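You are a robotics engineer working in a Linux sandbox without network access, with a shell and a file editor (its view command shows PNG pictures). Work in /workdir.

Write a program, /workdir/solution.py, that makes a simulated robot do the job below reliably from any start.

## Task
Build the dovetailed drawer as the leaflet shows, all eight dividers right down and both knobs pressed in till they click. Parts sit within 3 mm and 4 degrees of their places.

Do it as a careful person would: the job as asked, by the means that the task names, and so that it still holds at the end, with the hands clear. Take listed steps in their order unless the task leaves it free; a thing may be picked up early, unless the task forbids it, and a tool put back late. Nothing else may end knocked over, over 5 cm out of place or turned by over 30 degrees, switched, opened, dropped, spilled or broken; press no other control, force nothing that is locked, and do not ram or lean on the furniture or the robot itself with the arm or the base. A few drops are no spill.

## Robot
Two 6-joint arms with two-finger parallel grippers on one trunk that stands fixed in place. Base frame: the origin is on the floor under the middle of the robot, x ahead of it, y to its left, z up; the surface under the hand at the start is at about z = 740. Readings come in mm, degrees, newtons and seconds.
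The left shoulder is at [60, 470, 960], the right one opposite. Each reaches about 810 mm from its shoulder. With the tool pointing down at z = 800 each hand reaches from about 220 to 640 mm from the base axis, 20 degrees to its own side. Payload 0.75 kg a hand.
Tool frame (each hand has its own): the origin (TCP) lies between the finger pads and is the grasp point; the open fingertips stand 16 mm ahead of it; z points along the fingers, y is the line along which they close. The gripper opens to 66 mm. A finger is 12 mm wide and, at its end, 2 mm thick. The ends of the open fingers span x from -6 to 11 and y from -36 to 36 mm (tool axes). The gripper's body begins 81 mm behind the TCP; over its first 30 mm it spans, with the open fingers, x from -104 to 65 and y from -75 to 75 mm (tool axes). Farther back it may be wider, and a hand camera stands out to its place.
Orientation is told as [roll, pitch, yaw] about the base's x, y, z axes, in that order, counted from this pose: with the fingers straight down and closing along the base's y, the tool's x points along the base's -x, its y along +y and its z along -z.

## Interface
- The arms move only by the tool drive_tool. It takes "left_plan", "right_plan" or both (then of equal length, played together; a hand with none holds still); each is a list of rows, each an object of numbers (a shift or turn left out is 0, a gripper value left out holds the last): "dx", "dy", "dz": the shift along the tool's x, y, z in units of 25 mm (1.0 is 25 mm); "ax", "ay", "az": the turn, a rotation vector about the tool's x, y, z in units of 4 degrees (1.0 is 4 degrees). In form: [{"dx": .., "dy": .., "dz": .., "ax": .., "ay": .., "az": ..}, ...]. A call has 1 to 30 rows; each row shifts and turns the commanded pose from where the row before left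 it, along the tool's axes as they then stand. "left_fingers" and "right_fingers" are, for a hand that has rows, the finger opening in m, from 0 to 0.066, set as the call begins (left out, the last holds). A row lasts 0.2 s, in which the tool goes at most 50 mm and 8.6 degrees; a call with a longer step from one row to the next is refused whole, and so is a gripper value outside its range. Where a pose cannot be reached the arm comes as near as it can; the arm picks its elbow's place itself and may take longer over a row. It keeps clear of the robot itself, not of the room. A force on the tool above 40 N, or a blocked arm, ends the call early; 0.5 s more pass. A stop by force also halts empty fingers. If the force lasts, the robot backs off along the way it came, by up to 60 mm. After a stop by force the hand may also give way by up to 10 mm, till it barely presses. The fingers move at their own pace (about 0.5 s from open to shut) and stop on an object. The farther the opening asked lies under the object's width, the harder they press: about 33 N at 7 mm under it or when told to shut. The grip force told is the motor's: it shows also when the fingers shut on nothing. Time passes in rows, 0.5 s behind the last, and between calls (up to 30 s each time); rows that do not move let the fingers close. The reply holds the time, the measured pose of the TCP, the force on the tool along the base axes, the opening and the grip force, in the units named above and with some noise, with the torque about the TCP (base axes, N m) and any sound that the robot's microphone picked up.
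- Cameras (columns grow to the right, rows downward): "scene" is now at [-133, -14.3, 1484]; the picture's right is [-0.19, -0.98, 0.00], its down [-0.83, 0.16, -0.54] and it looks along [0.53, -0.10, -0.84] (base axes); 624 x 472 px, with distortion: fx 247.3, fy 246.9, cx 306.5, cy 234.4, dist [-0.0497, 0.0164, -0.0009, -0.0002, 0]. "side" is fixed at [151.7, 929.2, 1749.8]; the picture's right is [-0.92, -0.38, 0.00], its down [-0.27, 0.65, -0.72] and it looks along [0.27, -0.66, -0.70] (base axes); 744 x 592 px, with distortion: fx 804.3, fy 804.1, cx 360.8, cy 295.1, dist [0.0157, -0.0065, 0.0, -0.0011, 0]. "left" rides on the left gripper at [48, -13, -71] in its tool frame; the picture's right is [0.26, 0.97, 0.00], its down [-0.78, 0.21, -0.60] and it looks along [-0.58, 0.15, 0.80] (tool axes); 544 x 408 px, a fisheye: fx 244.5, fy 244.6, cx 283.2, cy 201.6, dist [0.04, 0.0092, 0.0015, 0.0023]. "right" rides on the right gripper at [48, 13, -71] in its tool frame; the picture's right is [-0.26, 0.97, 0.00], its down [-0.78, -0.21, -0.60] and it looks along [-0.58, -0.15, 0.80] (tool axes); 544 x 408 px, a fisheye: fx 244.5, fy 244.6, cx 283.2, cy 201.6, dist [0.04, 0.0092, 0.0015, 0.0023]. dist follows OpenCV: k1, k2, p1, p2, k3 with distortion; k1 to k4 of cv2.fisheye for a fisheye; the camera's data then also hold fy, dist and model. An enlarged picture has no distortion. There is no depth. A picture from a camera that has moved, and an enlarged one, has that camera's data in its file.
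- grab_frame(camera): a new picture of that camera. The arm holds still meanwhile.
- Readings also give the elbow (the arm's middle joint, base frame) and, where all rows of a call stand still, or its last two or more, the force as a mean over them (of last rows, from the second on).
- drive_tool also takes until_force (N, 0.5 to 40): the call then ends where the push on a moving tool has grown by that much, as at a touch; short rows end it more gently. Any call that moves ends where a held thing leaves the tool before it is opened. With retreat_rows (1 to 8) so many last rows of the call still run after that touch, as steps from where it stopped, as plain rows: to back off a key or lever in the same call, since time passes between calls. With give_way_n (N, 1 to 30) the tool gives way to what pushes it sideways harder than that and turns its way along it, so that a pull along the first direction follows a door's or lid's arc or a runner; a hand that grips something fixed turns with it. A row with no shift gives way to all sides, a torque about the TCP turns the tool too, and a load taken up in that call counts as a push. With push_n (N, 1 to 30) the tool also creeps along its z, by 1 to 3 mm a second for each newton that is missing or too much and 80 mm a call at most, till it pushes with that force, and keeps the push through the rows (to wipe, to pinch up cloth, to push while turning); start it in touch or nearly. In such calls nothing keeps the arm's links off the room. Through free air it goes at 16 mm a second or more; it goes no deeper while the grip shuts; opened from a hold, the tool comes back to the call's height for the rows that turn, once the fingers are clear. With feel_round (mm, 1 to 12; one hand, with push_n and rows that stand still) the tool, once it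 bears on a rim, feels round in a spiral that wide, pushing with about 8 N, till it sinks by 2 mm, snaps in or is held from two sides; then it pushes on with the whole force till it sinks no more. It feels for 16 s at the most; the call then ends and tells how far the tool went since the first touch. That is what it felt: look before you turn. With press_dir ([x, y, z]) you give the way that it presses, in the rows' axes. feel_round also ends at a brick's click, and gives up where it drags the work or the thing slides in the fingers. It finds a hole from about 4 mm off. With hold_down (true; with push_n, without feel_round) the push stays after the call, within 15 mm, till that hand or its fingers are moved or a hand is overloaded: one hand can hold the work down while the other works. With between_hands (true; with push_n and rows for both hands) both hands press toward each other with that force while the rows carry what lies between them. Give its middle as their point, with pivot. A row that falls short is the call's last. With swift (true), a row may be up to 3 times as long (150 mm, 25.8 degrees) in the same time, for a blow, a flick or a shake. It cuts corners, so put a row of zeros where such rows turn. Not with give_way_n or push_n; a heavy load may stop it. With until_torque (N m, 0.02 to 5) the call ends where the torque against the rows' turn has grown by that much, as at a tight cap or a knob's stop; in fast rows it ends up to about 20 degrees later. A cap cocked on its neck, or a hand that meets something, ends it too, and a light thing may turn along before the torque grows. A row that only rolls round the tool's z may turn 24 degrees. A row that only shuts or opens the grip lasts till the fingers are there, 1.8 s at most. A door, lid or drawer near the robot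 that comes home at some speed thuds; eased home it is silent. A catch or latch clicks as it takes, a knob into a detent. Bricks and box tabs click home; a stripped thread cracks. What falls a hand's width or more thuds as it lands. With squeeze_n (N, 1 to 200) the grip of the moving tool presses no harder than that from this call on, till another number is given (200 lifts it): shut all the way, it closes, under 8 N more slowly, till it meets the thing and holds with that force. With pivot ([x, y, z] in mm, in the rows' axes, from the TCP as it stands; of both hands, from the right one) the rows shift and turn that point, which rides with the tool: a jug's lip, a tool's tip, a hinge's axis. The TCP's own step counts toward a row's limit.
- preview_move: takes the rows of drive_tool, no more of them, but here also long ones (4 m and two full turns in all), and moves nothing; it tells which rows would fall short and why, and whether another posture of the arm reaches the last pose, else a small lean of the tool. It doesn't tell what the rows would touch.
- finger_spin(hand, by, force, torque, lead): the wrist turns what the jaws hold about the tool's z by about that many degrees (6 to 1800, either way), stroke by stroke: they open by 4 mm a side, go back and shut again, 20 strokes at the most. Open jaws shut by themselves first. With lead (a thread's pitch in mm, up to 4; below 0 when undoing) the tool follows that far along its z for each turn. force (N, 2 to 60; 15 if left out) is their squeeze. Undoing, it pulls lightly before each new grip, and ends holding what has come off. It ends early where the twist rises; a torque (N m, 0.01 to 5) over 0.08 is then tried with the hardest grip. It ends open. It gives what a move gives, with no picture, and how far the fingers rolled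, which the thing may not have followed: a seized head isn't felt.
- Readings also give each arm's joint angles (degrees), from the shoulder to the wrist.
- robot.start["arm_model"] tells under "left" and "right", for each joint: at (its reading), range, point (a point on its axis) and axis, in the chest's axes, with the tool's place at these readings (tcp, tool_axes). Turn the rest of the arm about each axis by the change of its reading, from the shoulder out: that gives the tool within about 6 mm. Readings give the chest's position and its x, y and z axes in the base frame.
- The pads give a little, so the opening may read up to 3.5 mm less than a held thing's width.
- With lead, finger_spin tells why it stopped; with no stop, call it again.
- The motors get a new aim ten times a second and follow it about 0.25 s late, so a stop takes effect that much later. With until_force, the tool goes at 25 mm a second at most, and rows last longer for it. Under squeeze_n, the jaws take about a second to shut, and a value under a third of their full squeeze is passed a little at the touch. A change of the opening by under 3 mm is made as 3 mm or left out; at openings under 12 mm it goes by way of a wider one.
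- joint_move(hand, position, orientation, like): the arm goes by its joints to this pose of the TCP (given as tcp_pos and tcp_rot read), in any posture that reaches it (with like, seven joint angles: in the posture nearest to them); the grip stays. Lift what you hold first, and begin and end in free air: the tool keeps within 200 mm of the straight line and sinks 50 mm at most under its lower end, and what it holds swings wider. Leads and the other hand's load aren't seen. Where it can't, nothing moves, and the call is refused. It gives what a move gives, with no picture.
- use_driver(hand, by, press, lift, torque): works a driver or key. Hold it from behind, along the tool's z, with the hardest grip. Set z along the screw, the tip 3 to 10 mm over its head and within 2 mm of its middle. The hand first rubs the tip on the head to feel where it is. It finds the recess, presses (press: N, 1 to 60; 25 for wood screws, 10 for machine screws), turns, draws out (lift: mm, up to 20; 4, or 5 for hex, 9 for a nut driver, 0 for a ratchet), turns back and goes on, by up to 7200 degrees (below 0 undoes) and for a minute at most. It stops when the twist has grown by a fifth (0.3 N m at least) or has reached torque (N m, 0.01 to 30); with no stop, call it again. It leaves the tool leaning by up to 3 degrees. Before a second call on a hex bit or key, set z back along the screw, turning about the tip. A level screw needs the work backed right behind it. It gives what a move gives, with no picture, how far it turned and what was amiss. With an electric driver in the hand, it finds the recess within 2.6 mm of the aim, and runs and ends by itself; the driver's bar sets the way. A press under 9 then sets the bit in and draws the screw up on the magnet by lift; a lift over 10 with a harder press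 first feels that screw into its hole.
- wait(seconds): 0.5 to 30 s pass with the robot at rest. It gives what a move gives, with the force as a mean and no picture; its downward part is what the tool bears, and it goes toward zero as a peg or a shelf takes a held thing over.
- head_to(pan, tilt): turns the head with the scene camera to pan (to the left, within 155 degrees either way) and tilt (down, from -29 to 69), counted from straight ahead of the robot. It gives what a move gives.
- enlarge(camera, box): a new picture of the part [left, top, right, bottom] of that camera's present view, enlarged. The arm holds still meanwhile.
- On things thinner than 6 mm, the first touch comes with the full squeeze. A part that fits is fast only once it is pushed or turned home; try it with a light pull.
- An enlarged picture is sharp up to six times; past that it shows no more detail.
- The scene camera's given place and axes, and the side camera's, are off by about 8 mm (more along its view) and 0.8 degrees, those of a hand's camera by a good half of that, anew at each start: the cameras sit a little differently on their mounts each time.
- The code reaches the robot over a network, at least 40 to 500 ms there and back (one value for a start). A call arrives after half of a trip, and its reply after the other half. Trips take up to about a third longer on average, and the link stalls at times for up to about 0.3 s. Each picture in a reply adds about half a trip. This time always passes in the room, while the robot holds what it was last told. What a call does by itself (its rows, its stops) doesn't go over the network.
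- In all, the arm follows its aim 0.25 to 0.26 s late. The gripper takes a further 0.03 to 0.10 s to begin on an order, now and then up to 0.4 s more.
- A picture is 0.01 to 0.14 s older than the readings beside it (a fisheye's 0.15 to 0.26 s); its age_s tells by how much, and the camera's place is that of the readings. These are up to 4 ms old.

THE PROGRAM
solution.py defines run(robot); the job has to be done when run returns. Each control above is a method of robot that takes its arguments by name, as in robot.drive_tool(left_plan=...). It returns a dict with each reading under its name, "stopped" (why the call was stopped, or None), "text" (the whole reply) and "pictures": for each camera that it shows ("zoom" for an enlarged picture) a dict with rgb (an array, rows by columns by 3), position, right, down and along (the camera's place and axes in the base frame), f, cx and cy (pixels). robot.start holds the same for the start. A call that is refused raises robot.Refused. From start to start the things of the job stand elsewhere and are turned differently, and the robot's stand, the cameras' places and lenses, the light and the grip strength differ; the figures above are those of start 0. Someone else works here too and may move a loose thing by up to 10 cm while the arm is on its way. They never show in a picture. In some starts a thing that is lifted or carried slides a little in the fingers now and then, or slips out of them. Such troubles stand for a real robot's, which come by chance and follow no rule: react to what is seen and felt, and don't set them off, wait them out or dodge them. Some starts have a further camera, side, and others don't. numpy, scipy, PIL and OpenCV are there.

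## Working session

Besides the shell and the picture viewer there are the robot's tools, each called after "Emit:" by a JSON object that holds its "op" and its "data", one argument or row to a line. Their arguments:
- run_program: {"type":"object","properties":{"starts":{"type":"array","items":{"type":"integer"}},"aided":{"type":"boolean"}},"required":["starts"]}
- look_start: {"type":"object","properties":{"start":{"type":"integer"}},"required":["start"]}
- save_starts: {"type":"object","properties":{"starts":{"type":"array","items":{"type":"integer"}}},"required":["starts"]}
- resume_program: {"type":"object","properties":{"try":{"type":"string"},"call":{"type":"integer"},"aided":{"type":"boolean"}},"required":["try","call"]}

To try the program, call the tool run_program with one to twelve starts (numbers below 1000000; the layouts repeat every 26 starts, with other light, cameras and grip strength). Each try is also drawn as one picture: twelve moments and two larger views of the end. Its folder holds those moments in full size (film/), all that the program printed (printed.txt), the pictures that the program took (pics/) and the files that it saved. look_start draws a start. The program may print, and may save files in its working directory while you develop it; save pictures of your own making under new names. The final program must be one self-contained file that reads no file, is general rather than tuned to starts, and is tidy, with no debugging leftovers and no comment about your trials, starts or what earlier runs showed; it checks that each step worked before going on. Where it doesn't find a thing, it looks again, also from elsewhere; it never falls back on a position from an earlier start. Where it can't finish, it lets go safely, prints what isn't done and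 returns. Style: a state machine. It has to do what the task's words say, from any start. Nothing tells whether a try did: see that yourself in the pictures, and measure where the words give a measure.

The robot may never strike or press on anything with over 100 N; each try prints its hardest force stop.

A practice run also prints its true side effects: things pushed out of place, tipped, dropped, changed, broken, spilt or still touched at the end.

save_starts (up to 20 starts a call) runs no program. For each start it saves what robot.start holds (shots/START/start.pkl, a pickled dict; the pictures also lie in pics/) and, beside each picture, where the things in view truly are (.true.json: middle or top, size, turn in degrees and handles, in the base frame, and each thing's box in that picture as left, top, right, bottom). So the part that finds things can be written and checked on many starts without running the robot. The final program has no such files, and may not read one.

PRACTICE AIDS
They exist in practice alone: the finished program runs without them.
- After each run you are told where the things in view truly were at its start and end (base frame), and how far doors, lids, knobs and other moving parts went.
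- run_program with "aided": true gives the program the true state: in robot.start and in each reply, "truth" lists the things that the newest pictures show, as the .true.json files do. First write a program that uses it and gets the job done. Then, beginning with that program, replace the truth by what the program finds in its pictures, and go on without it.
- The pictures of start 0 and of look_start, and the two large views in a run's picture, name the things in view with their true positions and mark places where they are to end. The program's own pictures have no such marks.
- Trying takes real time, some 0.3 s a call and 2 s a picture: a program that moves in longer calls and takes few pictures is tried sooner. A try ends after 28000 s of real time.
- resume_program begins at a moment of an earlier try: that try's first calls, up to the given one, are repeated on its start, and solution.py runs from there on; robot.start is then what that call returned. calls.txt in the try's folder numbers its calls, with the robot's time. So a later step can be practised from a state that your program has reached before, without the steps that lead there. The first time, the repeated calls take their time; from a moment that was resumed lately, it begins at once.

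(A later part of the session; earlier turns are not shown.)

View /workdir/runs/003_start0/z_leaf.png

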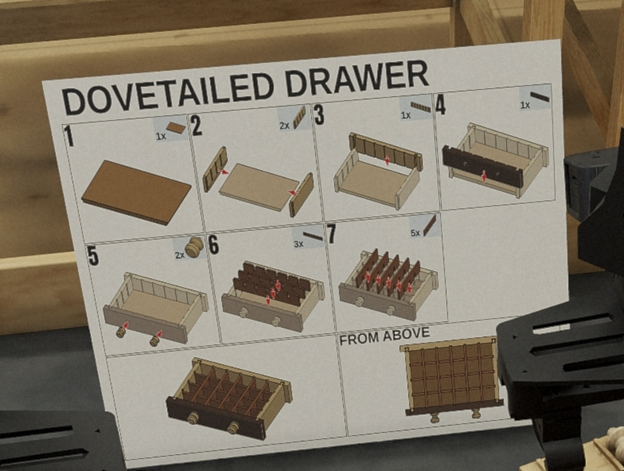

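View /workdir/runs/003_start0/z_leaf_side.png

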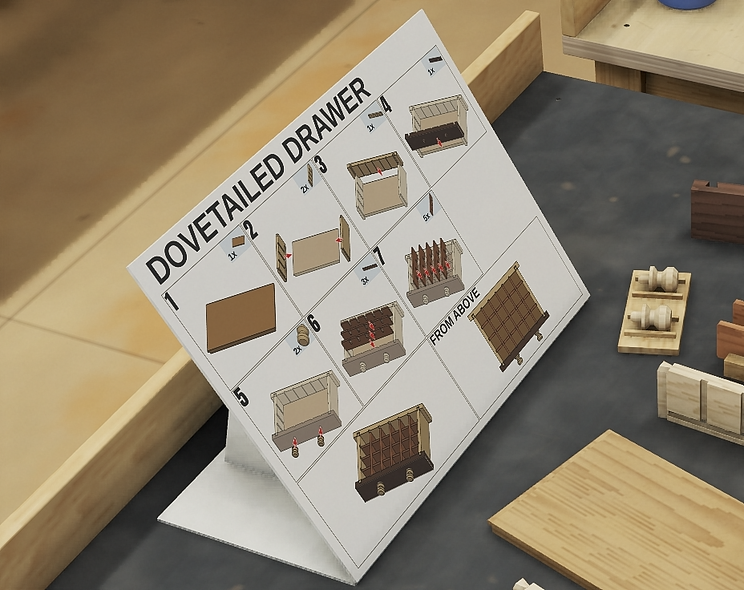

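View /workdir/runs/003_start0/z_left.png

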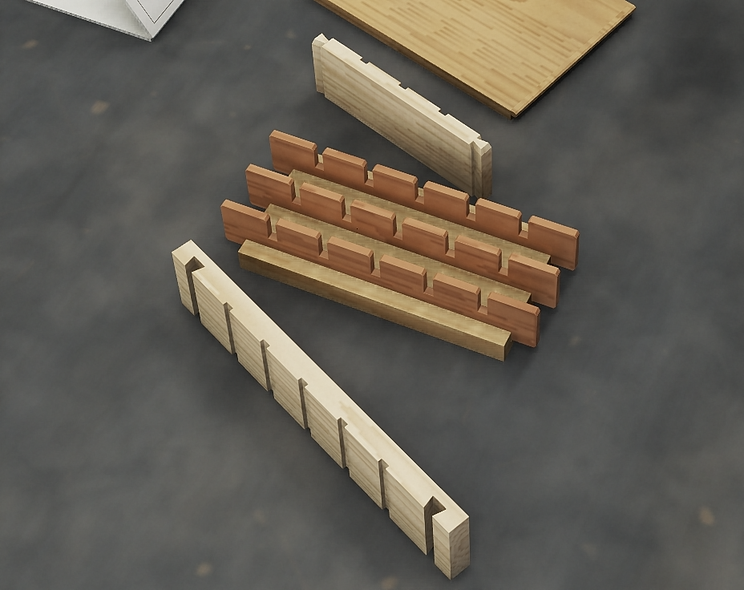

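View /workdir/runs/003_start0/z_right.png

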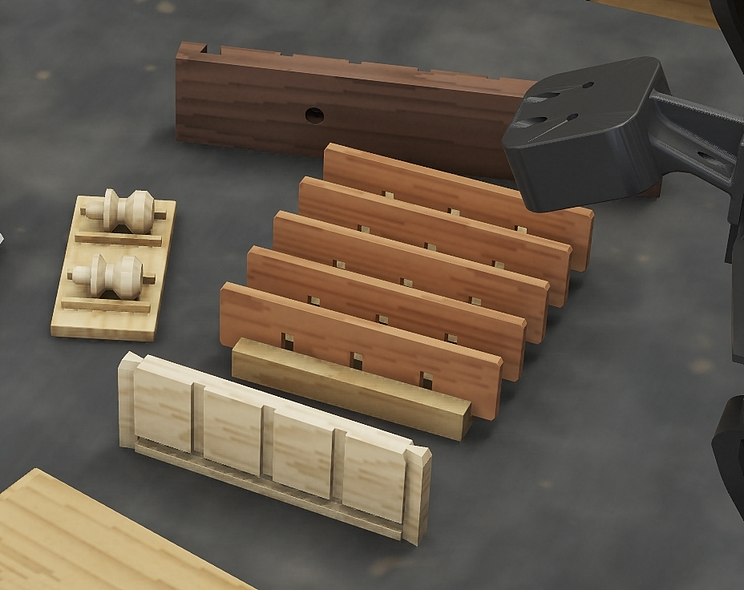

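View /workdir/runs/003_start0/z_mid.png

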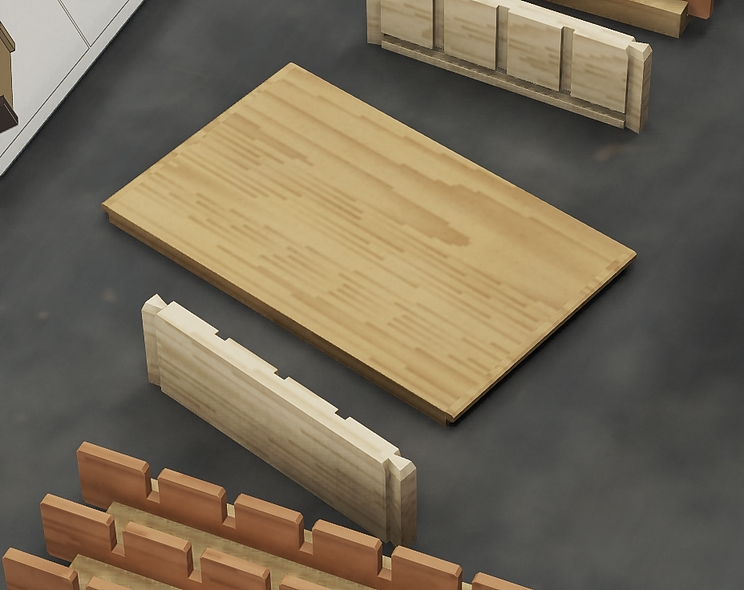

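View /workdir/runs/003_start0/film.png

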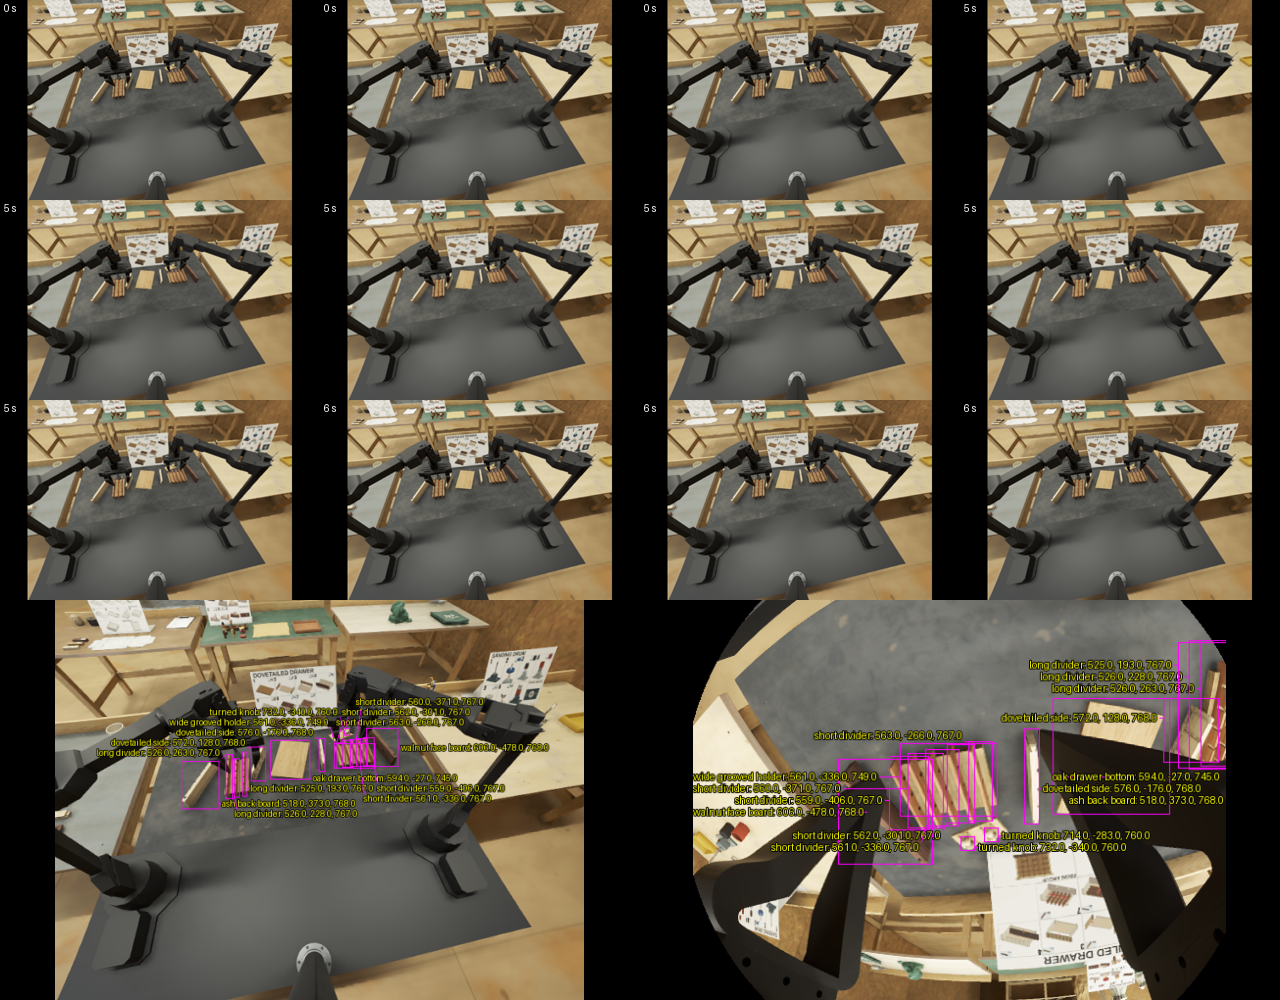

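```bash
cd /workdir && cat > /tmp/lay.py <<'EOF'
import json,glob,pickle
import numpy as np, cv2
tiles=[]
for s in range(26):
    th={}
    for f in glob.glob(f'shots/{s}/pics/*.true.json'):
        for t in json.load(open(f))['things']:
            th[(t['name'],tuple(t['centre']))]=t
    d=pickle.load(open(f'shots/{s}/start.pkl','rb'))
    print('---',s,list(d['pictures']),d['left_tcp_pos'],d['right_tcp_pos'],d['head pan, tilt'],d['pictures']['scene']['position'],d['chest position'],d['pictures']['scene']['f'])
    img=np.full((330,480,3),40,np.uint8)
    def P(x,y): return (int(240-y/3),int(330-(x-0)/3))
    for (n,c),t in sorted(th.items()):
        if 'divider' not in n or s<3: print('   ',n,c,t['size'],t['yaw'],t['tilt'])
        a=np.radians(t['yaw']); sx,sy=t['size'][:2]
        if t['tilt']==90: sy=t['size'][2]
        u=np.array([np.cos(a),np.sin(a)]);v=np.array([-u[1],u[0]])
        pts=[P(*(np.array(c[:2])+i*u*sx/2+j*v*sy/2)) for i,j in[(1,1),(1,-1),(-1,-1),(-1,1)]]
        col={'oak':(80,180,220),'dov':(255,255,255),'ash':(180,255,180),'wal':(60,60,200),'lon':(0,128,255),'sho':(255,128,0),'tur':(255,0,255)}.get(n[:3],(120,120,120))
        cv2.polylines(img,[np.array(pts)],True,col,1)
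    cv2.putText(img,str(s),(5,20),0,0.7,(255,255,255),2)
    for y in(470,-470): cv2.circle(img,P(60,y),5,(0,255,0),-1)
    tiles.append(img)
while len(tiles)%4: tiles.append(np.zeros_like(tiles[0]))
im=np.vstack([np.hstack(tiles[i:i+4]) for i in range(0,len(tiles),4)])
cv2.imwrite('pics/layouts.png',im)
EOF
python3 /tmp/lay.py > /tmp/lay.txt; head -120 /tmp/lay.txt; grep -- '---' /tmp/lay.txt
```

```text
--- 0 ['scene', 'right', 'left', 'side'] [267.0, 114.1, 1077.2] [356.0, -219.0, 1043.0] [-11.0, 57.3] [-133.   -14.3 1484. ] [-0.1, 0.0, 959.9] 247.3
    ash back board (518.0, 373.0, 768.0) [280.0, 16.0, 56.0] -25.0 0
    dovetailed side (572.0, 128.0, 768.0) [12.0, 168.0, 56.0] -108.0 0
    dovetailed side (576.0, -176.0, 768.0) [12.0, 168.0, 56.0] 85.0 0
    long divider (525.0, 193.0, 767.0) [235.0, 6.0, 38.0] 0.0 0
    long divider (526.0, 228.0, 767.0) [235.0, 6.0, 38.0] 0.0 0
    long divider (526.0, 263.0, 767.0) [235.0, 6.0, 38.0] 0.0 0
    oak drawer bottom (594.0, -27.0, 745.0) [240.0, 150.0, 11.0] -17.0 0
    short divider (559.0, -406.0, 767.0) [156.0, 6.0, 38.0] -2.0 0
    short divider (560.0, -371.0, 767.0) [156.0, 6.0, 38.0] -2.0 0
    short divider (561.0, -336.0, 767.0) [156.0, 6.0, 38.0] -2.0 0
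    short divider (562.0, -301.0, 767.0) [156.0, 6.0, 38.0] -2.0 0
    short divider (563.0, -266.0, 767.0) [156.0, 6.0, 38.0] -2.0 0
    turned knob (714.0, -283.0, 760.0) [24.0, 23.0, 37.0] -72.0 90
    turned knob (732.0, -340.0, 760.0) [24.0, 23.0, 37.0] -72.0 90
    walnut face board (606.0, -478.0, 768.0) [280.0, 56.0, 18.0] -169.0 90
    wide grooved holder (561.0, -336.0, 749.0) [172.0, 130.0, 18.0] -92.0 0
--- 1 ['scene', 'right', 'left', 'side'] [326.7, 134.9, 1010.4] [358.1, -216.0, 1018.1] [-9.6, 43.9] [-118.5  -14.9 1503.4] [0.1, -0.0, 960.0] 295.7
    ash back board (581.0, 349.0, 768.0) [280.0, 16.0, 56.0] -174.0 0
    dovetailed side (460.0, 146.0, 768.0) [12.0, 168.0, 56.0] -95.0 0
    dovetailed side (543.0, -220.0, 768.0) [12.0, 168.0, 56.0] 90.0 0
    long divider (478.0, 278.0, 767.0) [235.0, 6.0, 38.0] 6.0 0
    long divider (482.0, 243.0, 767.0) [235.0, 6.0, 38.0] 6.0 0
    long divider (486.0, 208.0, 767.0) [235.0, 6.0, 38.0] 6.0 0
    oak drawer bottom (398.0, -32.0, 745.0) [240.0, 150.0, 11.0] 52.0 0
    short divider (472.0, -411.0, 767.0) [156.0, 6.0, 38.0] -5.0 0
    short divider (475.0, -376.0, 767.0) [156.0, 6.0, 38.0] -5.0 0
    short divider (478.0, -341.0, 767.0) [156.0, 6.0, 38.0] -5.0 0
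    short divider (481.0, -307.0, 767.0) [156.0, 6.0, 38.0] -5.0 0
    short divider (483.0, -272.0, 767.0) [156.0, 6.0, 38.0] -5.0 0
    turned knob (623.0, -334.0, 760.0) [24.0, 23.0, 37.0] -88.0 90
    turned knob (625.0, -394.0, 760.0) [24.0, 23.0, 37.0] -88.0 90
    walnut face board (472.0, -500.0, 768.0) [280.0, 56.0, 18.0] -164.0 90
    wide grooved holder (478.0, -341.0, 749.0) [172.0, 130.0, 18.0] -95.0 0
--- 2 ['scene', 'right', 'left', 'side'] [388.9, 154.8, 980.2] [361.9, -210.4, 1048.4] [-9.5, 54.4] [-129.3  -13.  1487.8] [-0.1, -0.1, 960.2] 343.8
    ash back board (538.0, 375.0, 768.0) [280.0, 16.0, 56.0] -2.0 0
    dovetailed side (486.0, 143.0, 768.0) [12.0, 168.0, 56.0] -85.0 0
    dovetailed side (556.0, -177.0, 768.0) [12.0, 168.0, 56.0] 102.0 0
    long divider (437.0, 230.0, 767.0) [235.0, 6.0, 38.0] -8.0 0
    long divider (442.0, 265.0, 767.0) [235.0, 6.0, 38.0] -8.0 0
    long divider (447.0, 299.0, 767.0) [235.0, 6.0, 38.0] -8.0 0
    narrow grooved holder (442.0, 265.0, 749.0) [102.0, 200.0, 18.0] -98.0 0
    oak drawer bottom (516.0, -18.0, 745.0) [240.0, 150.0, 11.0] -25.0 0
    short divider (484.0, -269.0, 767.0) [156.0, 6.0, 38.0] 12.0 0
    short divider (492.0, -303.0, 767.0) [156.0, 6.0, 38.0] 12.0 0
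    short divider (499.0, -338.0, 767.0) [156.0, 6.0, 38.0] 12.0 0
    short divider (506.0, -372.0, 767.0) [156.0, 6.0, 38.0] 12.0 0
    short divider (513.0, -406.0, 767.0) [156.0, 6.0, 38.0] 12.0 0
    turned knob (770.0, -309.0, 760.0) [24.0, 23.0, 37.0] -88.0 90
    turned knob (772.0, -369.0, 760.0) [24.0, 23.0, 37.0] -88.0 90
    walnut face board (524.0, -502.0, 768.0) [280.0, 56.0, 18.0] 172.0 90
--- 3 ['scene', 'right', 'left', 'side'] [361.3, 210.9, 986.3] [388.0, -154.6, 952.0] [5.2, 46.6] [-120.1    7.8 1499.2] [0.0, 0.2, 960.1] 278.5
    ash back board (581.0, 496.0, 768.0) [280.0, 16.0, 56.0] 127.0 0
    dovetailed side (472.0, -167.0, 768.0) [12.0, 168.0, 56.0] 93.0 0
    dovetailed side (591.0, 219.0, 768.0) [12.0, 168.0, 56.0] -86.0 0
    oak drawer bottom (451.0, 14.0, 745.0) [240.0, 150.0, 11.0] 51.0 0
    turned knob (580.0, -339.0, 760.0) [24.0, 23.0, 37.0] -91.0 90
    turned knob (581.0, -279.0, 760.0) [24.0, 23.0, 37.0] -91.0 90
    walnut face board (500.0, -448.0, 768.0) [280.0, 56.0, 18.0] -174.0 90
    wide grooved holder (449.0, -299.0, 749.0) [172.0, 130.0, 18.0] -88.0 0
--- 4 ['scene', 'right', 'left', 'side'] [326.1, 138.4, 1029.4] [385.5, -162.2, 975.4] [-8.8, 60.7] [-136.8  -10.8 1479.6] [0.0, 0.0, 960.0] 262.1
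    ash back board (605.0, 465.0, 768.0) [280.0, 16.0, 56.0] -49.0 0
    dovetailed side (403.0, -183.0, 768.0) [12.0, 168.0, 56.0] 92.0 0
    dovetailed side (427.0, 128.0, 768.0) [12.0, 168.0, 56.0] -89.0 0
    oak drawer bottom (408.0, -9.0, 745.0) [240.0, 150.0, 11.0] 180.0 0
    turned knob (592.0, -275.0, 760.0) [24.0, 23.0, 37.0] -75.0 90
    turned knob (608.0, -333.0, 760.0) [24.0, 23.0, 37.0] -75.0 90
    walnut face board (639.0, -476.0, 768.0) [280.0, 56.0, 18.0] -168.0 90
    wide grooved holder (454.0, -332.0, 749.0) [172.0, 130.0, 18.0] -91.0 0
--- 5 ['scene', 'right', 'left', 'side'] [322.6, 145.4, 1033.5] [388.2, -154.6, 983.3] [-4.8, 48.2] [-121.7   -7.1 1496.8] [0.1, -0.1, 959.9] 250.8
    ash back board (601.0, 362.0, 768.0) [280.0, 16.0, 56.0] 6.0 0
    dovetailed side (471.0, 149.0, 768.0) [12.0, 168.0, 56.0] -93.0 0
    dovetailed side (563.0, -174.0, 768.0) [12.0, 168.0, 56.0] 85.0 0
    oak drawer bottom (477.0, -13.0, 745.0) [240.0, 150.0, 11.0] 100.0 0
    turned knob (520.0, -246.0, 760.0) [24.0, 23.0, 37.0] -84.0 90
    turned knob (526.0, -306.0, 760.0) [24.0, 23.0, 37.0] -84.0 90
    walnut face board (537.0, -479.0, 768.0) [280.0, 56.0, 18.0] -177.0 90
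    wide grooved holder (376.0, -334.0, 749.0) [172.0, 130.0, 18.0] -82.0 0
--- 6 ['scene', 'right', 'left', 'side'] [365.3, 204.6, 1049.1] [345.3, -77.3, 983.9] [9.2, 49.2] [-123.5   13.5 1495.3] [0.1, -0.1, 960.0] 259.7
    ash back board (694.0, 521.0, 768.0) [280.0, 16.0, 56.0] 7.0 0
    dovetailed side (484.0, 240.0, 768.0) [12.0, 168.0, 56.0] -94.0 0
    dovetailed side (516.0, -124.0, 768.0) [12.0, 168.0, 56.0] 93.0 0
    oak drawer bottom (409.0, 55.0, 745.0) [240.0, 150.0, 11.0] 50.0 0
    turned knob (716.0, -212.0, 760.0) [24.0, 23.0, 37.0] -51.0 90
    turned knob (753.0, -259.0, 760.0) [24.0, 23.0, 37.0] -51.0 90
    walnut face board (637.0, -390.0, 768.0) [280.0, 56.0, 18.0] 166.0 90
    wide grooved holder (488.0, -239.0, 749.0) [172.0, 130.0, 18.0] -93.0 0
--- 7 ['scene', 'right', 'left', 'side'] [377.9, 273.2, 1007.6] [348.7, -60.1, 973.7] [5.2, 47.6] [-119.     8.  1495.5] [0.0, 0.0, 960.0] 340.3
    ash back board (459.0, 514.0, 768.0) [280.0, 16.0, 56.0] -141.0 0
    dovetailed side (543.0, 252.0, 768.0) [12.0, 168.0, 56.0] -105.0 0
    dovetailed side (616.0, -138.0, 768.0) [12.0, 168.0, 56.0] 86.0 0
    oak drawer bottom (426.0, 22.0, 745.0) [240.0, 150.0, 11.0] -173.0 0
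    turned knob (552.0, -299.0, 760.0) [24.0, 23.0, 37.0] -97.0 90
    turned knob (560.0, -239.0, 760.0) [24.0, 23.0, 37.0] -97.0 90
    walnut face board (603.0, -401.0, 768.0) [280.0, 56.0, 18.0] 170.0 90
    wide grooved holder (421.0, -244.0, 749.0) [172.0, 130.0, 18.0] -89.0 0
--- 8 ['scene', 'right', 'left', 'side'] [346.6, 74.6, 999.8] [360.9, -211.4, 1014.2] [-4.1, 46.8] [-120.2   -6.1 1498.8] [-0.1, -0.1, 959.9] 250.0
    ash back board (596.0, 302.0, 768.0) [280.0, 16.0, 56.0] 7.0 0
    dovetailed side (509.0, 109.0, 768.0) [12.0, 168.0, 56.0] -89.0 0
    dovetailed side (576.0, -259.0, 768.0) [12.0, 168.0, 56.0] 90.0 0
    narrow grooved holder (462.0, 190.0, 749.0) [102.0, 200.0, 18.0] -92.0 0
    oak drawer bottom (523.0, -77.0, 745.0) [240.0, 150.0, 11.0] 132.0 0
    turned knob (593.0, -451.0, 760.0) [24.0, 23.0, 37.0] -95.0 90
    turned knob (599.0, -391.0, 760.0) [24.0, 23.0, 37.0] -95.0 90
    walnut face board (562.0, -541.0, 768.0) [280.0, 56.0, 18.0] 176.0 90
--- 9 ['scene', 'right', 'left', 'side'] [370.1, 195.6, 993.2] [349.4, -56.3, 1026.0] [5.0, 53.8] [-126.1    7.1 1486.4] [-0.0, 0.1, 960.1] 271.3
    ash back board (608.0, 461.0, 768.0) [280.0, 16.0, 56.0] 5.0 0
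    dovetailed side (576.0, -61.0, 768.0) [12.0, 168.0, 56.0] 117.0 0
    dovetailed side (675.0, 236.0, 768.0) [12.0, 168.0, 56.0] -92.0 0
    narrow grooved holder (473.0, 347.0, 749.0) [102.0, 200.0, 18.0] -96.0 0
    oak drawer bottom (464.0, 120.0, 745.0) [240.0, 150.0, 11.0] 4.0 0
    turned knob (690.0, -256.0, 760.0) [24.0, 23.0, 37.0] -86.0 90
    turned knob (694.0, -316.0, 760.0) [24.0, 23.0, 37.0] -86.0 90
    walnut face board (515.0, -389.0, 768.0) [280.0, 56.0, 18.0] -177.0 90
--- 10 ['scene', 'right', 'left', 'side'] [345.0, 81.9, 1035.9] [370.8, -192.5, 988.7] [-4.8, 55.0] [-129.2   -6.5 1487. ] [-0.0, 0.1, 959.9] 313.9
    ash back board (396.0, 428.0, 768.0) [280.0, 16.0, 56.0] 166.0 0
    dovetailed side (509.0, 94.0, 768.0) [12.0, 168.0, 56.0] -98.0 0
    dovetailed side (606.0, -285.0, 768.0) [12.0, 168.0, 56.0] 92.0 0
    oak drawer bottom (415.0, -70.0, 745.0) [240.0, 150.0, 11.0] -162.0 0
    turned knob (689.0, -432.0, 760.0) [24.0, 23.0, 37.0] -126.0 90
--- 0 ['scene', 'right', 'left', 'side'] [267.0, 114.1, 1077.2] [356.0, -219.0, 1043.0] [-11.0, 57.3] [-133.   -14.3 1484. ] [-0.1, 0.0, 959.9] 247.3
--- 1 ['scene', 'right', 'left', 'side'] [326.7, 134.9, 1010.4] [358.1, -216.0, 1018.1] [-9.6, 43.9] [-118.5  -14.9 1503.4] [0.1, -0.0, 960.0] 295.7
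--- 2 ['scene', 'right', 'left', 'side'] [388.9, 154.8, 980.2] [361.9, -210.4, 1048.4] [-9.5, 54.4] [-129.3  -13.  1487.8] [-0.1, -0.1, 960.2] 343.8
--- 3 ['scene', 'right', 'left', 'side'] [361.3, 210.9, 986.3] [388.0, -154.6, 952.0] [5.2, 46.6] [-120.1    7.8 1499.2] [0.0, 0.2, 960.1] 278.5
--- 4 ['scene', 'right', 'left', 'side'] [326.1, 138.4, 1029.4] [385.5, -162.2, 975.4] [-8.8, 60.7] [-136.8  -10.8 1479.6] [0.0, 0.0, 960.0] 262.1
--- 5 ['scene', 'right', 'left', 'side'] [322.6, 145.4, 1033.5] [388.2, -154.6, 983.3] [-4.8, 48.2] [-121.7   -7.1 1496.8] [0.1, -0.1, 959.9] 250.8
--- 6 ['scene', 'right', 'left', 'side'] [365.3, 204.6, 1049.1] [345.3, -77.3, 983.9] [9.2, 49.2] [-123.5   13.5 1495.3] [0.1, -0.1, 960.0] 259.7
--- 7 ['scene', 'right', 'left', 'side'] [377.9, 273.2, 1007.6] [348.7, -60.1, 973.7] [5.2, 47.6] [-119.     8.  1495.5] [0.0, 0.0, 960.0] 340.3
--- 8 ['scene', 'right', 'left', 'side'] [346.6, 74.6, 999.8] [360.9, -211.4, 1014.2] [-4.1, 46.8] [-120.2   -6.1 1498.8] [-0.1, -0.1, 959.9] 250.0
--- 9 ['scene', 'right', 'left', 'side'] [370.1, 195.6, 993.2] [349.4, -56.3, 1026.0] [5.0, 53.8] [-126.1    7.1 1486.4] [-0.0, 0.1, 960.1] 271.3
--- 10 ['scene', 'right', 'left', 'side'] [345.0, 81.9, 1035.9] [370.8, -192.5, 988.7] [-4.8, 55.0] [-129.2   -6.5 1487. ] [-0.0, 0.1, 959.9] 313.9
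--- 11 ['scene', 'right', 'left', 'side'] [414.0, 258.1, 1025.7] [350.0, -53.4, 1015.8] [0.7, 49.6] [-1.2280e+02  1.0000e+00  1.4947e+03] [0.1, -0.2, 960.0] 317.9
--- 12 ['scene', 'right', 'left', 'side'] [305.8, 179.5, 1066.5] [338.4, -102.8, 1039.1] [-6.3, 48.0] [-121.7   -9.3 1497.2] [0.0, 0.0, 960.2] 248.3
--- 13 ['scene', 'right', 'left', 'side'] [360.7, 211.3, 1028.2] [340.8, -702.7, 1055.7] [3.2, 58.1] [-132.7    4.1 1483. ] [0.0, -0.0, 960.1] 328.4
--- 14 ['scene', 'right', 'left', 'side'] [321.0, 149.9, 1016.6] [333.7, -119.0, 1034.3] [9.8, 45.7] [-120.2   15.  1500.5] [-0.1, -0.0, 959.8] 261.2
--- 15 ['scene', 'right', 'left', 'side'] [359.2, 215.1, 1051.9] [275.9, -88.6, 1078.2] [1.5, 41.2] [-114.9    2.4 1507.7] [-0.3, -0.1, 960.0] 257.7
--- 16 ['scene', 'right', 'left', 'side'] [315.3, 729.4, 1055.6] [337.9, -706.1, 1070.1] [-0.6, 49.5] [-1.2270e+02 -9.0000e-01  1.4949e+03] [-0.1, 0.1, 960.0] 314.2
--- 17 ['scene', 'right', 'left', 'side'] [328.8, 131.4, 996.8] [326.6, -136.3, 1010.8] [-0.2, 53.1] [-1.2670e+02 -3.0000e-01  1.4897e+03] [-0.0, 0.1, 959.9] 323.7
--- 18 ['scene', 'right', 'left', 'side'] [365.5, 203.2, 986.5] [278.8, -80.7, 1074.3] [-6.7, 37.2] [-112.5  -11.1 1514.1] [0.1, 0.1, 960.0] 268.9
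--- 19 ['scene', 'right', 'left', 'side'] [349.5, 231.0, 1076.3] [343.9, -83.2, 1006.3] [3.0, 50.9] [-124.3    4.4 1492.8] [-0.0, 0.1, 960.0] 259.4
--- 20 ['scene', 'right', 'left', 'side'] [281.8, 69.9, 1065.7] [364.8, -204.3, 1000.1] [-2.2, 59.3] [-134.3   -2.8 1481.3] [0.1, 0.0, 960.2] 271.5
--- 21 ['scene', 'right', 'left', 'side'] [363.3, 206.8, 1022.9] [358.2, -675.3, 981.4] [14.5, 42.7] [-119.1   22.8 1505.2] [-0.1, -0.1, 960.1] 276.9
--- 22 ['scene', 'right', 'left', 'side'] [317.7, 156.6, 1033.2] [329.9, -129.4, 1058.0] [-2.3, 52.1] [-125.6   -3.3 1491.1] [0.1, -0.1, 960.1] 335.3
--- 23 ['scene', 'right', 'left', 'side'] [326.7, 137.3, 1061.5] [392.7, -142.7, 951.4] [-6.0, 44.6] [-118.3   -9.3 1502.3] [0.1, 0.1, 960.0] 303.7
--- 24 ['scene', 'right', 'left', 'side'] [424.3, 326.4, 1006.3] [382.1, -632.2, 940.3] [4.3, 56.3] [-130.7    5.8 1485.3] [-0.1, 0.0, 960.0] 283.8
--- 25 ['scene', 'right', 'left', 'side'] [328.7, 132.7, 1052.3] [333.3, -119.5, 1035.0] [2.0, 54.2] [-128.     2.7 1488.2] [-0.1, 0.1, 960.1] 314.2
```

View /workdir/pics/layouts.png

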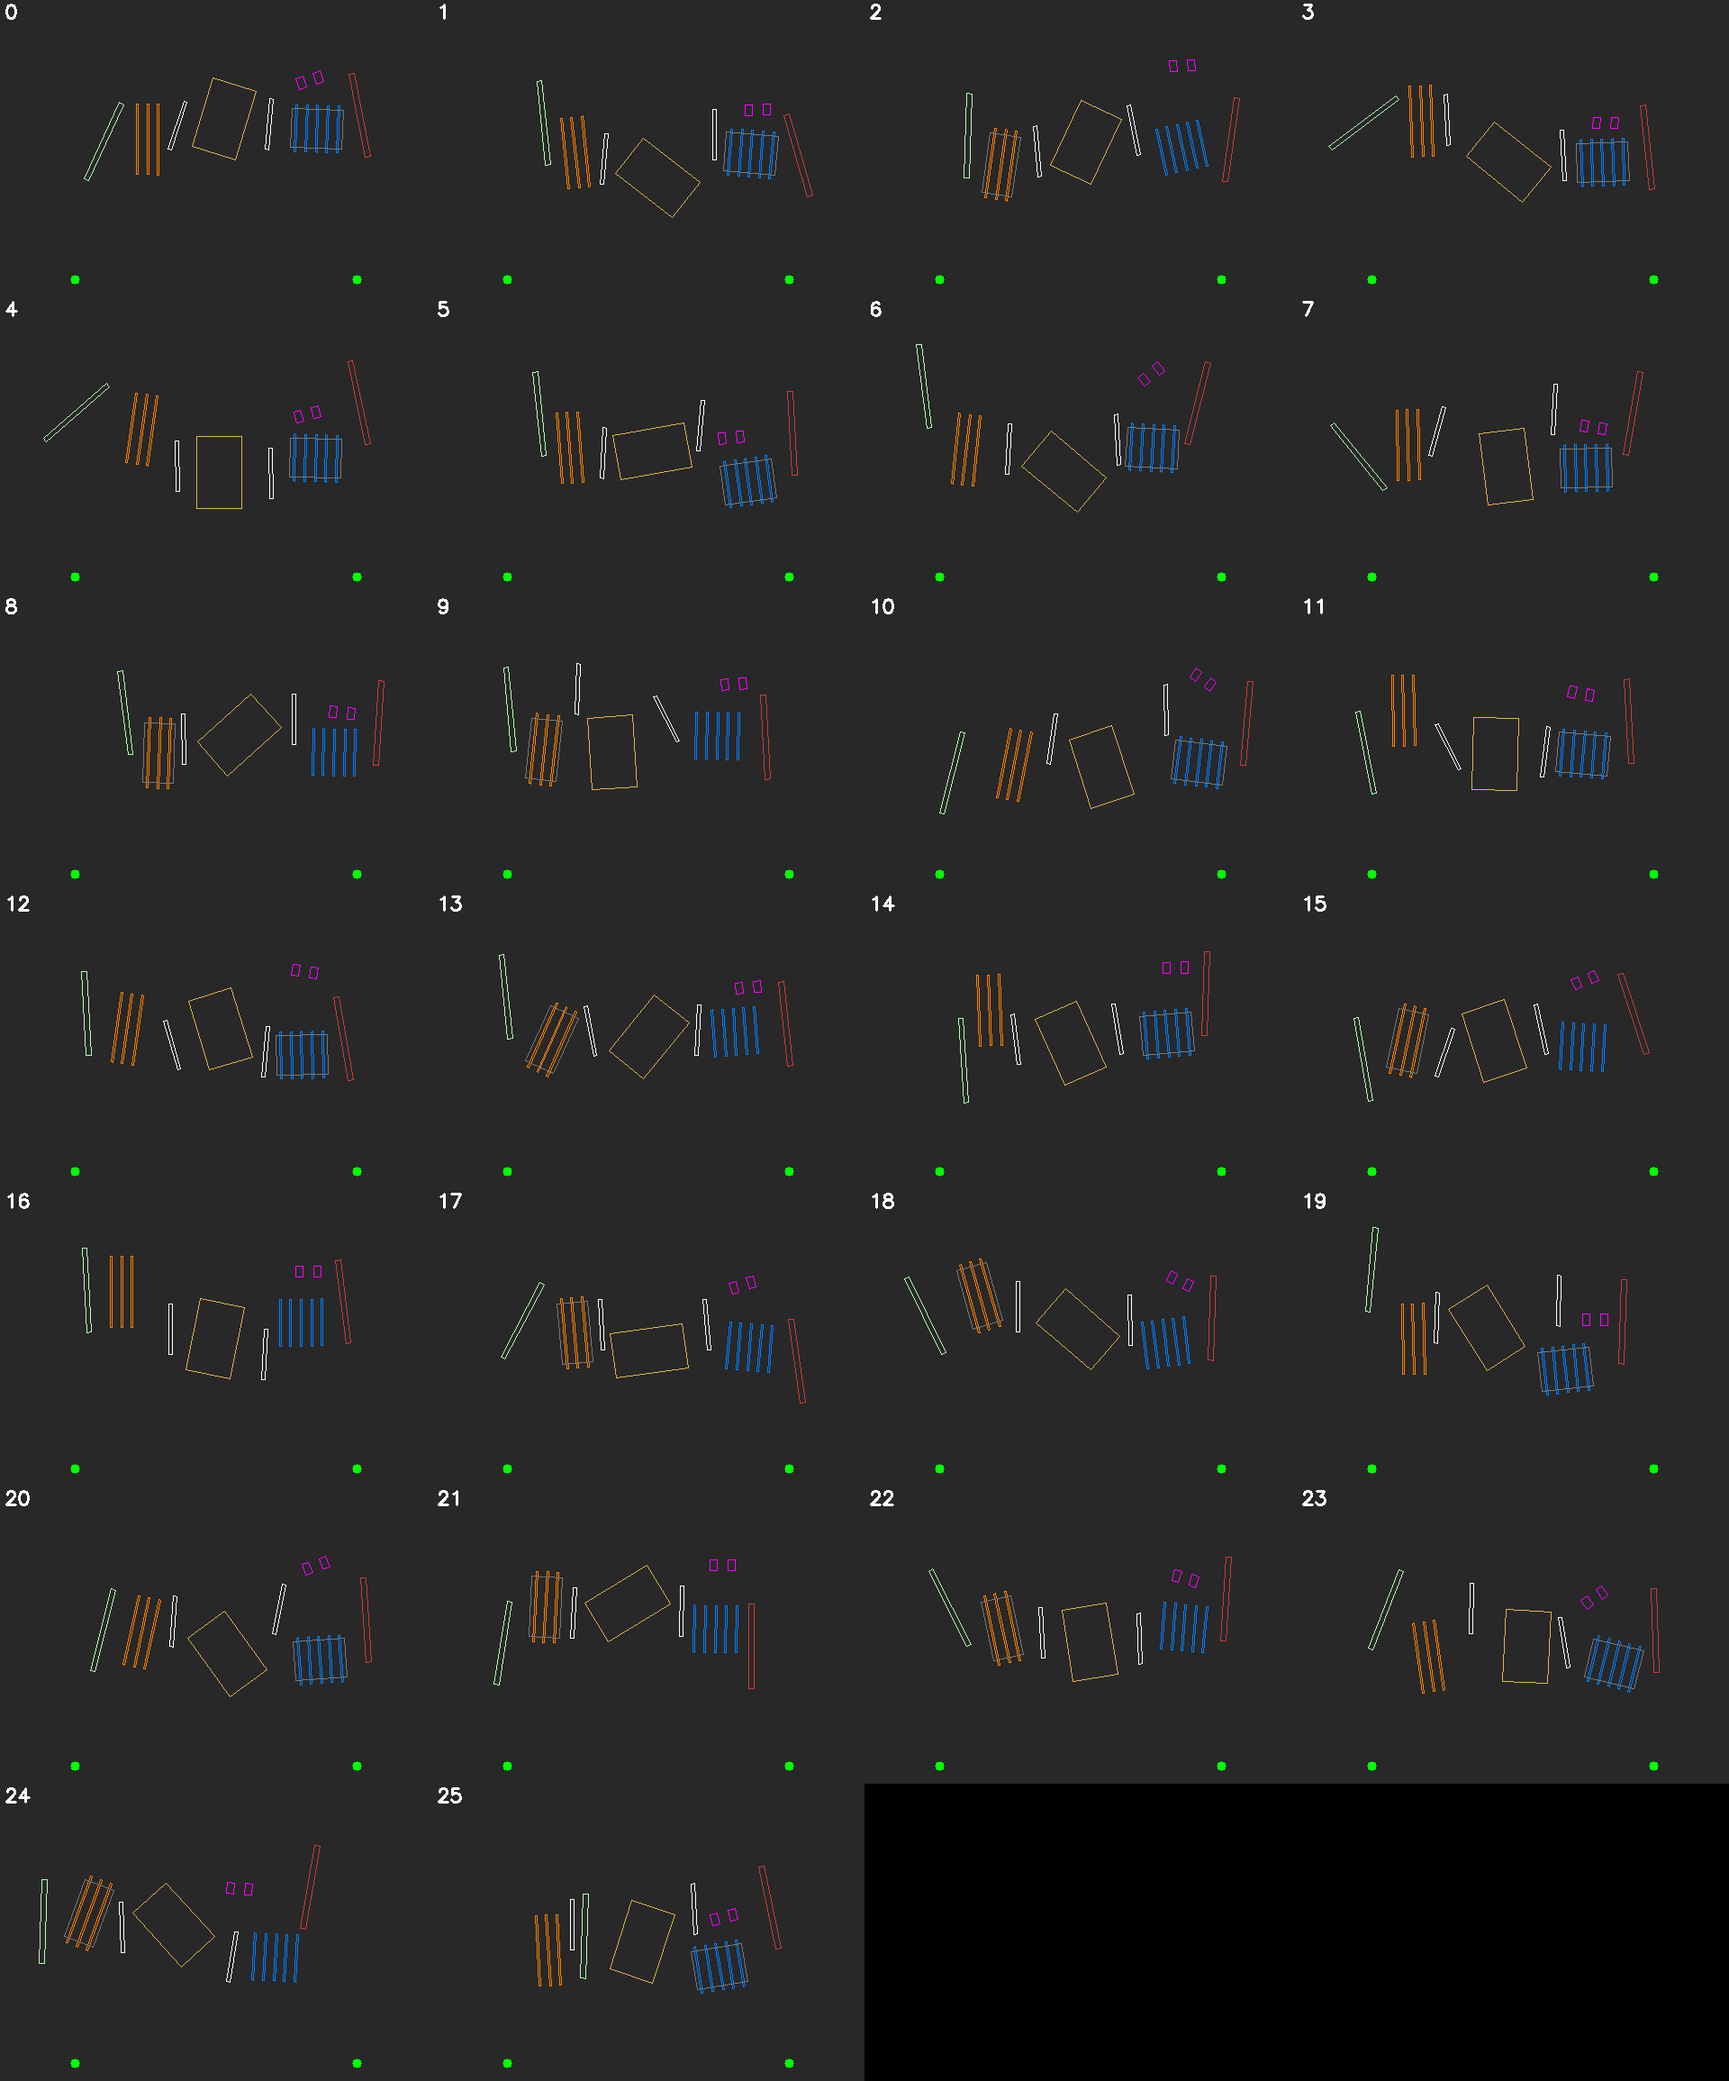

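```bash
cd /workdir && python3 -c "
import cv2,numpy as np
for nm,rng in(('a',range(0,12)),('b',range(12,24))):
    t=[cv2.resize(cv2.imread(f'shots/{s}/pics/000_scene.png'),(500,378)) for s in rng]
    cv2.imwrite(f'pics/scenes_{nm}.png',np.vstack([np.hstack(t[i:i+4]) for i in range(0,12,4)]))
import pickle
for s in range(26):
    d=pickle.load(open(f'shots/{s}/start.pkl','rb'))
    p=d['pictures']
    print(s,[(c,p[c]['rgb'].shape[:2],p[c]['f'],p[c]['cx'],p[c]['cy'],p[c].get('model')) for c in ('scene','left','right')],p['side']['position'])
"
```

```text
0 [('scene', (472, 624), 247.3, 306.5, 234.4, 'radial'), ('left', (408, 544), 244.5, 283.2, 201.6, 'fisheye'), ('right', (408, 544), 244.5, 283.2, 201.6, 'fisheye')] [ 151.7  929.2 1749.8]
1 [('scene', (472, 624), 295.7, 306.5, 234.4, 'radial'), ('left', (408, 544), 244.5, 283.2, 201.6, 'fisheye'), ('right', (408, 544), 244.5, 283.2, 201.6, 'fisheye')] [ 306.9 -889.2 1435.6]
2 [('scene', (472, 624), 343.8, 306.5, 234.4, 'radial'), ('left', (408, 544), 244.5, 283.2, 201.6, 'fisheye'), ('right', (408, 544), 244.5, 283.2, 201.6, 'fisheye')] [ -313.9 -1559.2  2321.9]
3 [('scene', (472, 624), 278.5, 306.5, 234.4, 'radial'), ('left', (408, 544), 244.5, 283.2, 201.6, 'fisheye'), ('right', (408, 544), 244.5, 283.2, 201.6, 'fisheye')] [-333.1 -787.9 2266. ]
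4 [('scene', (472, 624), 262.1, 306.5, 234.4, 'radial'), ('left', (408, 544), 244.5, 283.2, 201.6, 'fisheye'), ('right', (408, 544), 244.5, 283.2, 201.6, 'fisheye')] [ 155.7 -607.7 1732.5]
5 [('scene', (472, 624), 250.8, 306.5, 234.4, 'radial'), ('left', (408, 544), 244.5, 283.2, 201.6, 'fisheye'), ('right', (408, 544), 244.5, 283.2, 201.6, 'fisheye')] [ 112.4 -532.  1689.2]
6 [('scene', (472, 624), 259.7, 306.5, 234.4, 'radial'), ('left', (408, 544), 244.5, 283.2, 201.6, 'fisheye'), ('right', (408, 544), 244.5, 283.2, 201.6, 'fisheye')] [ 237.  -530.2 1708.6]
7 [('scene', (472, 624), 340.3, 306.5, 234.4, 'radial'), ('left', (408, 544), 244.5, 283.2, 201.6, 'fisheye'), ('right', (408, 544), 244.5, 283.2, 201.6, 'fisheye')] [-141.9 -676.1 1927.3]
8 [('scene', (472, 624), 250.0, 306.5, 234.4, 'radial'), ('left', (408, 544), 244.5, 283.2, 201.6, 'fisheye'), ('right', (408, 544), 244.5, 283.2, 201.6, 'fisheye')] [  -31.7 -1052.   2252.6]
9 [('scene', (472, 624), 271.3, 306.5, 234.4, 'radial'), ('left', (408, 544), 244.5, 283.2, 201.6, 'fisheye'), ('right', (408, 544), 244.5, 283.2, 201.6, 'fisheye')] [ 348.7 -515.8 1657.9]
10 [('scene', (472, 624), 313.9, 306.5, 234.4, 'radial'), ('left', (408, 544), 244.5, 283.2, 201.6, 'fisheye'), ('right', (408, 544), 244.5, 283.2, 201.6, 'fisheye')] [-437.1 -798.2 2280.1]
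11 [('scene', (472, 624), 317.9, 306.5, 234.4, 'radial'), ('left', (408, 544), 244.5, 283.2, 201.6, 'fisheye'), ('right', (408, 544), 244.5, 283.2, 201.6, 'fisheye')] [  81.5 -835.9 1824.6]
12 [('scene', (472, 624), 248.3, 306.5, 234.4, 'radial'), ('left', (408, 544), 244.5, 283.2, 201.6, 'fisheye'), ('right', (408, 544), 244.5, 283.2, 201.6, 'fisheye')] [  98.6 -676.  1967.7]
13 [('scene', (472, 624), 328.4, 306.5, 234.4, 'radial'), ('left', (408, 544), 244.5, 283.2, 201.6, 'fisheye'), ('right', (408, 544), 244.5, 283.2, 201.6, 'fisheye')] [ 123.7 -795.9 1659.5]
14 [('scene', (472, 624), 261.2, 306.5, 234.4, 'radial'), ('left', (408, 544), 244.5, 283.2, 201.6, 'fisheye'), ('right', (408, 544), 244.5, 283.2, 201.6, 'fisheye')] [ 229.6  507.3 1705. ]
15 [('scene', (472, 624), 257.7, 306.5, 234.4, 'radial'), ('left', (408, 544), 244.5, 283.2, 201.6, 'fisheye'), ('right', (408, 544), 244.5, 283.2, 201.6, 'fisheye')] [ 217.5  868.8 1448.5]
16 [('scene', (472, 624), 314.2, 306.5, 234.4, 'radial'), ('left', (408, 544), 244.5, 283.2, 201.6, 'fisheye'), ('right', (408, 544), 244.5, 283.2, 201.6, 'fisheye')] [ -30.7  746.5 1695.4]
17 [('scene', (472, 624), 323.7, 306.5, 234.4, 'radial'), ('left', (408, 544), 244.5, 283.2, 201.6, 'fisheye'), ('right', (408, 544), 244.5, 283.2, 201.6, 'fisheye')] [ 221.8  803.7 1393.7]
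18 [('scene', (472, 624), 268.9, 306.5, 234.4, 'radial'), ('left', (408, 544), 244.5, 283.2, 201.6, 'fisheye'), ('right', (408, 544), 244.5, 283.2, 201.6, 'fisheye')] [ -101.7 -1047.1  2150.1]
19 [('scene', (472, 624), 259.4, 306.5, 234.4, 'radial'), ('left', (408, 544), 244.5, 283.2, 201.6, 'fisheye'), ('right', (408, 544), 244.5, 283.2, 201.6, 'fisheye')] [ -279.9 -1094.8  1972. ]
20 [('scene', (472, 624), 271.5, 306.5, 234.4, 'radial'), ('left', (408, 544), 244.5, 283.2, 201.6, 'fisheye'), ('right', (408, 544), 244.5, 283.2, 201.6, 'fisheye')] [-245.  -949.5 2213.4]
21 [('scene', (472, 624), 276.9, 306.5, 234.4, 'radial'), ('left', (408, 544), 244.5, 283.2, 201.6, 'fisheye'), ('right', (408, 544), 244.5, 283.2, 201.6, 'fisheye')] [ -37.  -639.7 1670.5]
22 [('scene', (472, 624), 335.3, 306.5, 234.4, 'radial'), ('left', (408, 544), 244.5, 283.2, 201.6, 'fisheye'), ('right', (408, 544), 244.5, 283.2, 201.6, 'fisheye')] [    9.8 -1018.2  2288.7]
23 [('scene', (472, 624), 303.7, 306.5, 234.4, 'radial'), ('left', (408, 544), 244.5, 283.2, 201.6, 'fisheye'), ('right', (408, 544), 244.5, 283.2, 201.6, 'fisheye')] [ 155.   785.5 1435.3]
24 [('scene', (472, 624), 283.8, 306.5, 234.4, 'radial'), ('left', (408, 544), 244.5, 283.2, 201.6, 'fisheye'), ('right', (408, 544), 244.5, 283.2, 201.6, 'fisheye')] [  72.1 -496.2 1790. ]
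25 [('scene', (472, 624), 314.2, 306.5, 234.4, 'radial'), ('left', (408, 544), 244.5, 283.2, 201.6, 'fisheye'), ('right', (408, 544), 244.5, 283.2, 201.6, 'fisheye')] [ 261.3 -828.1 1434.3]
```

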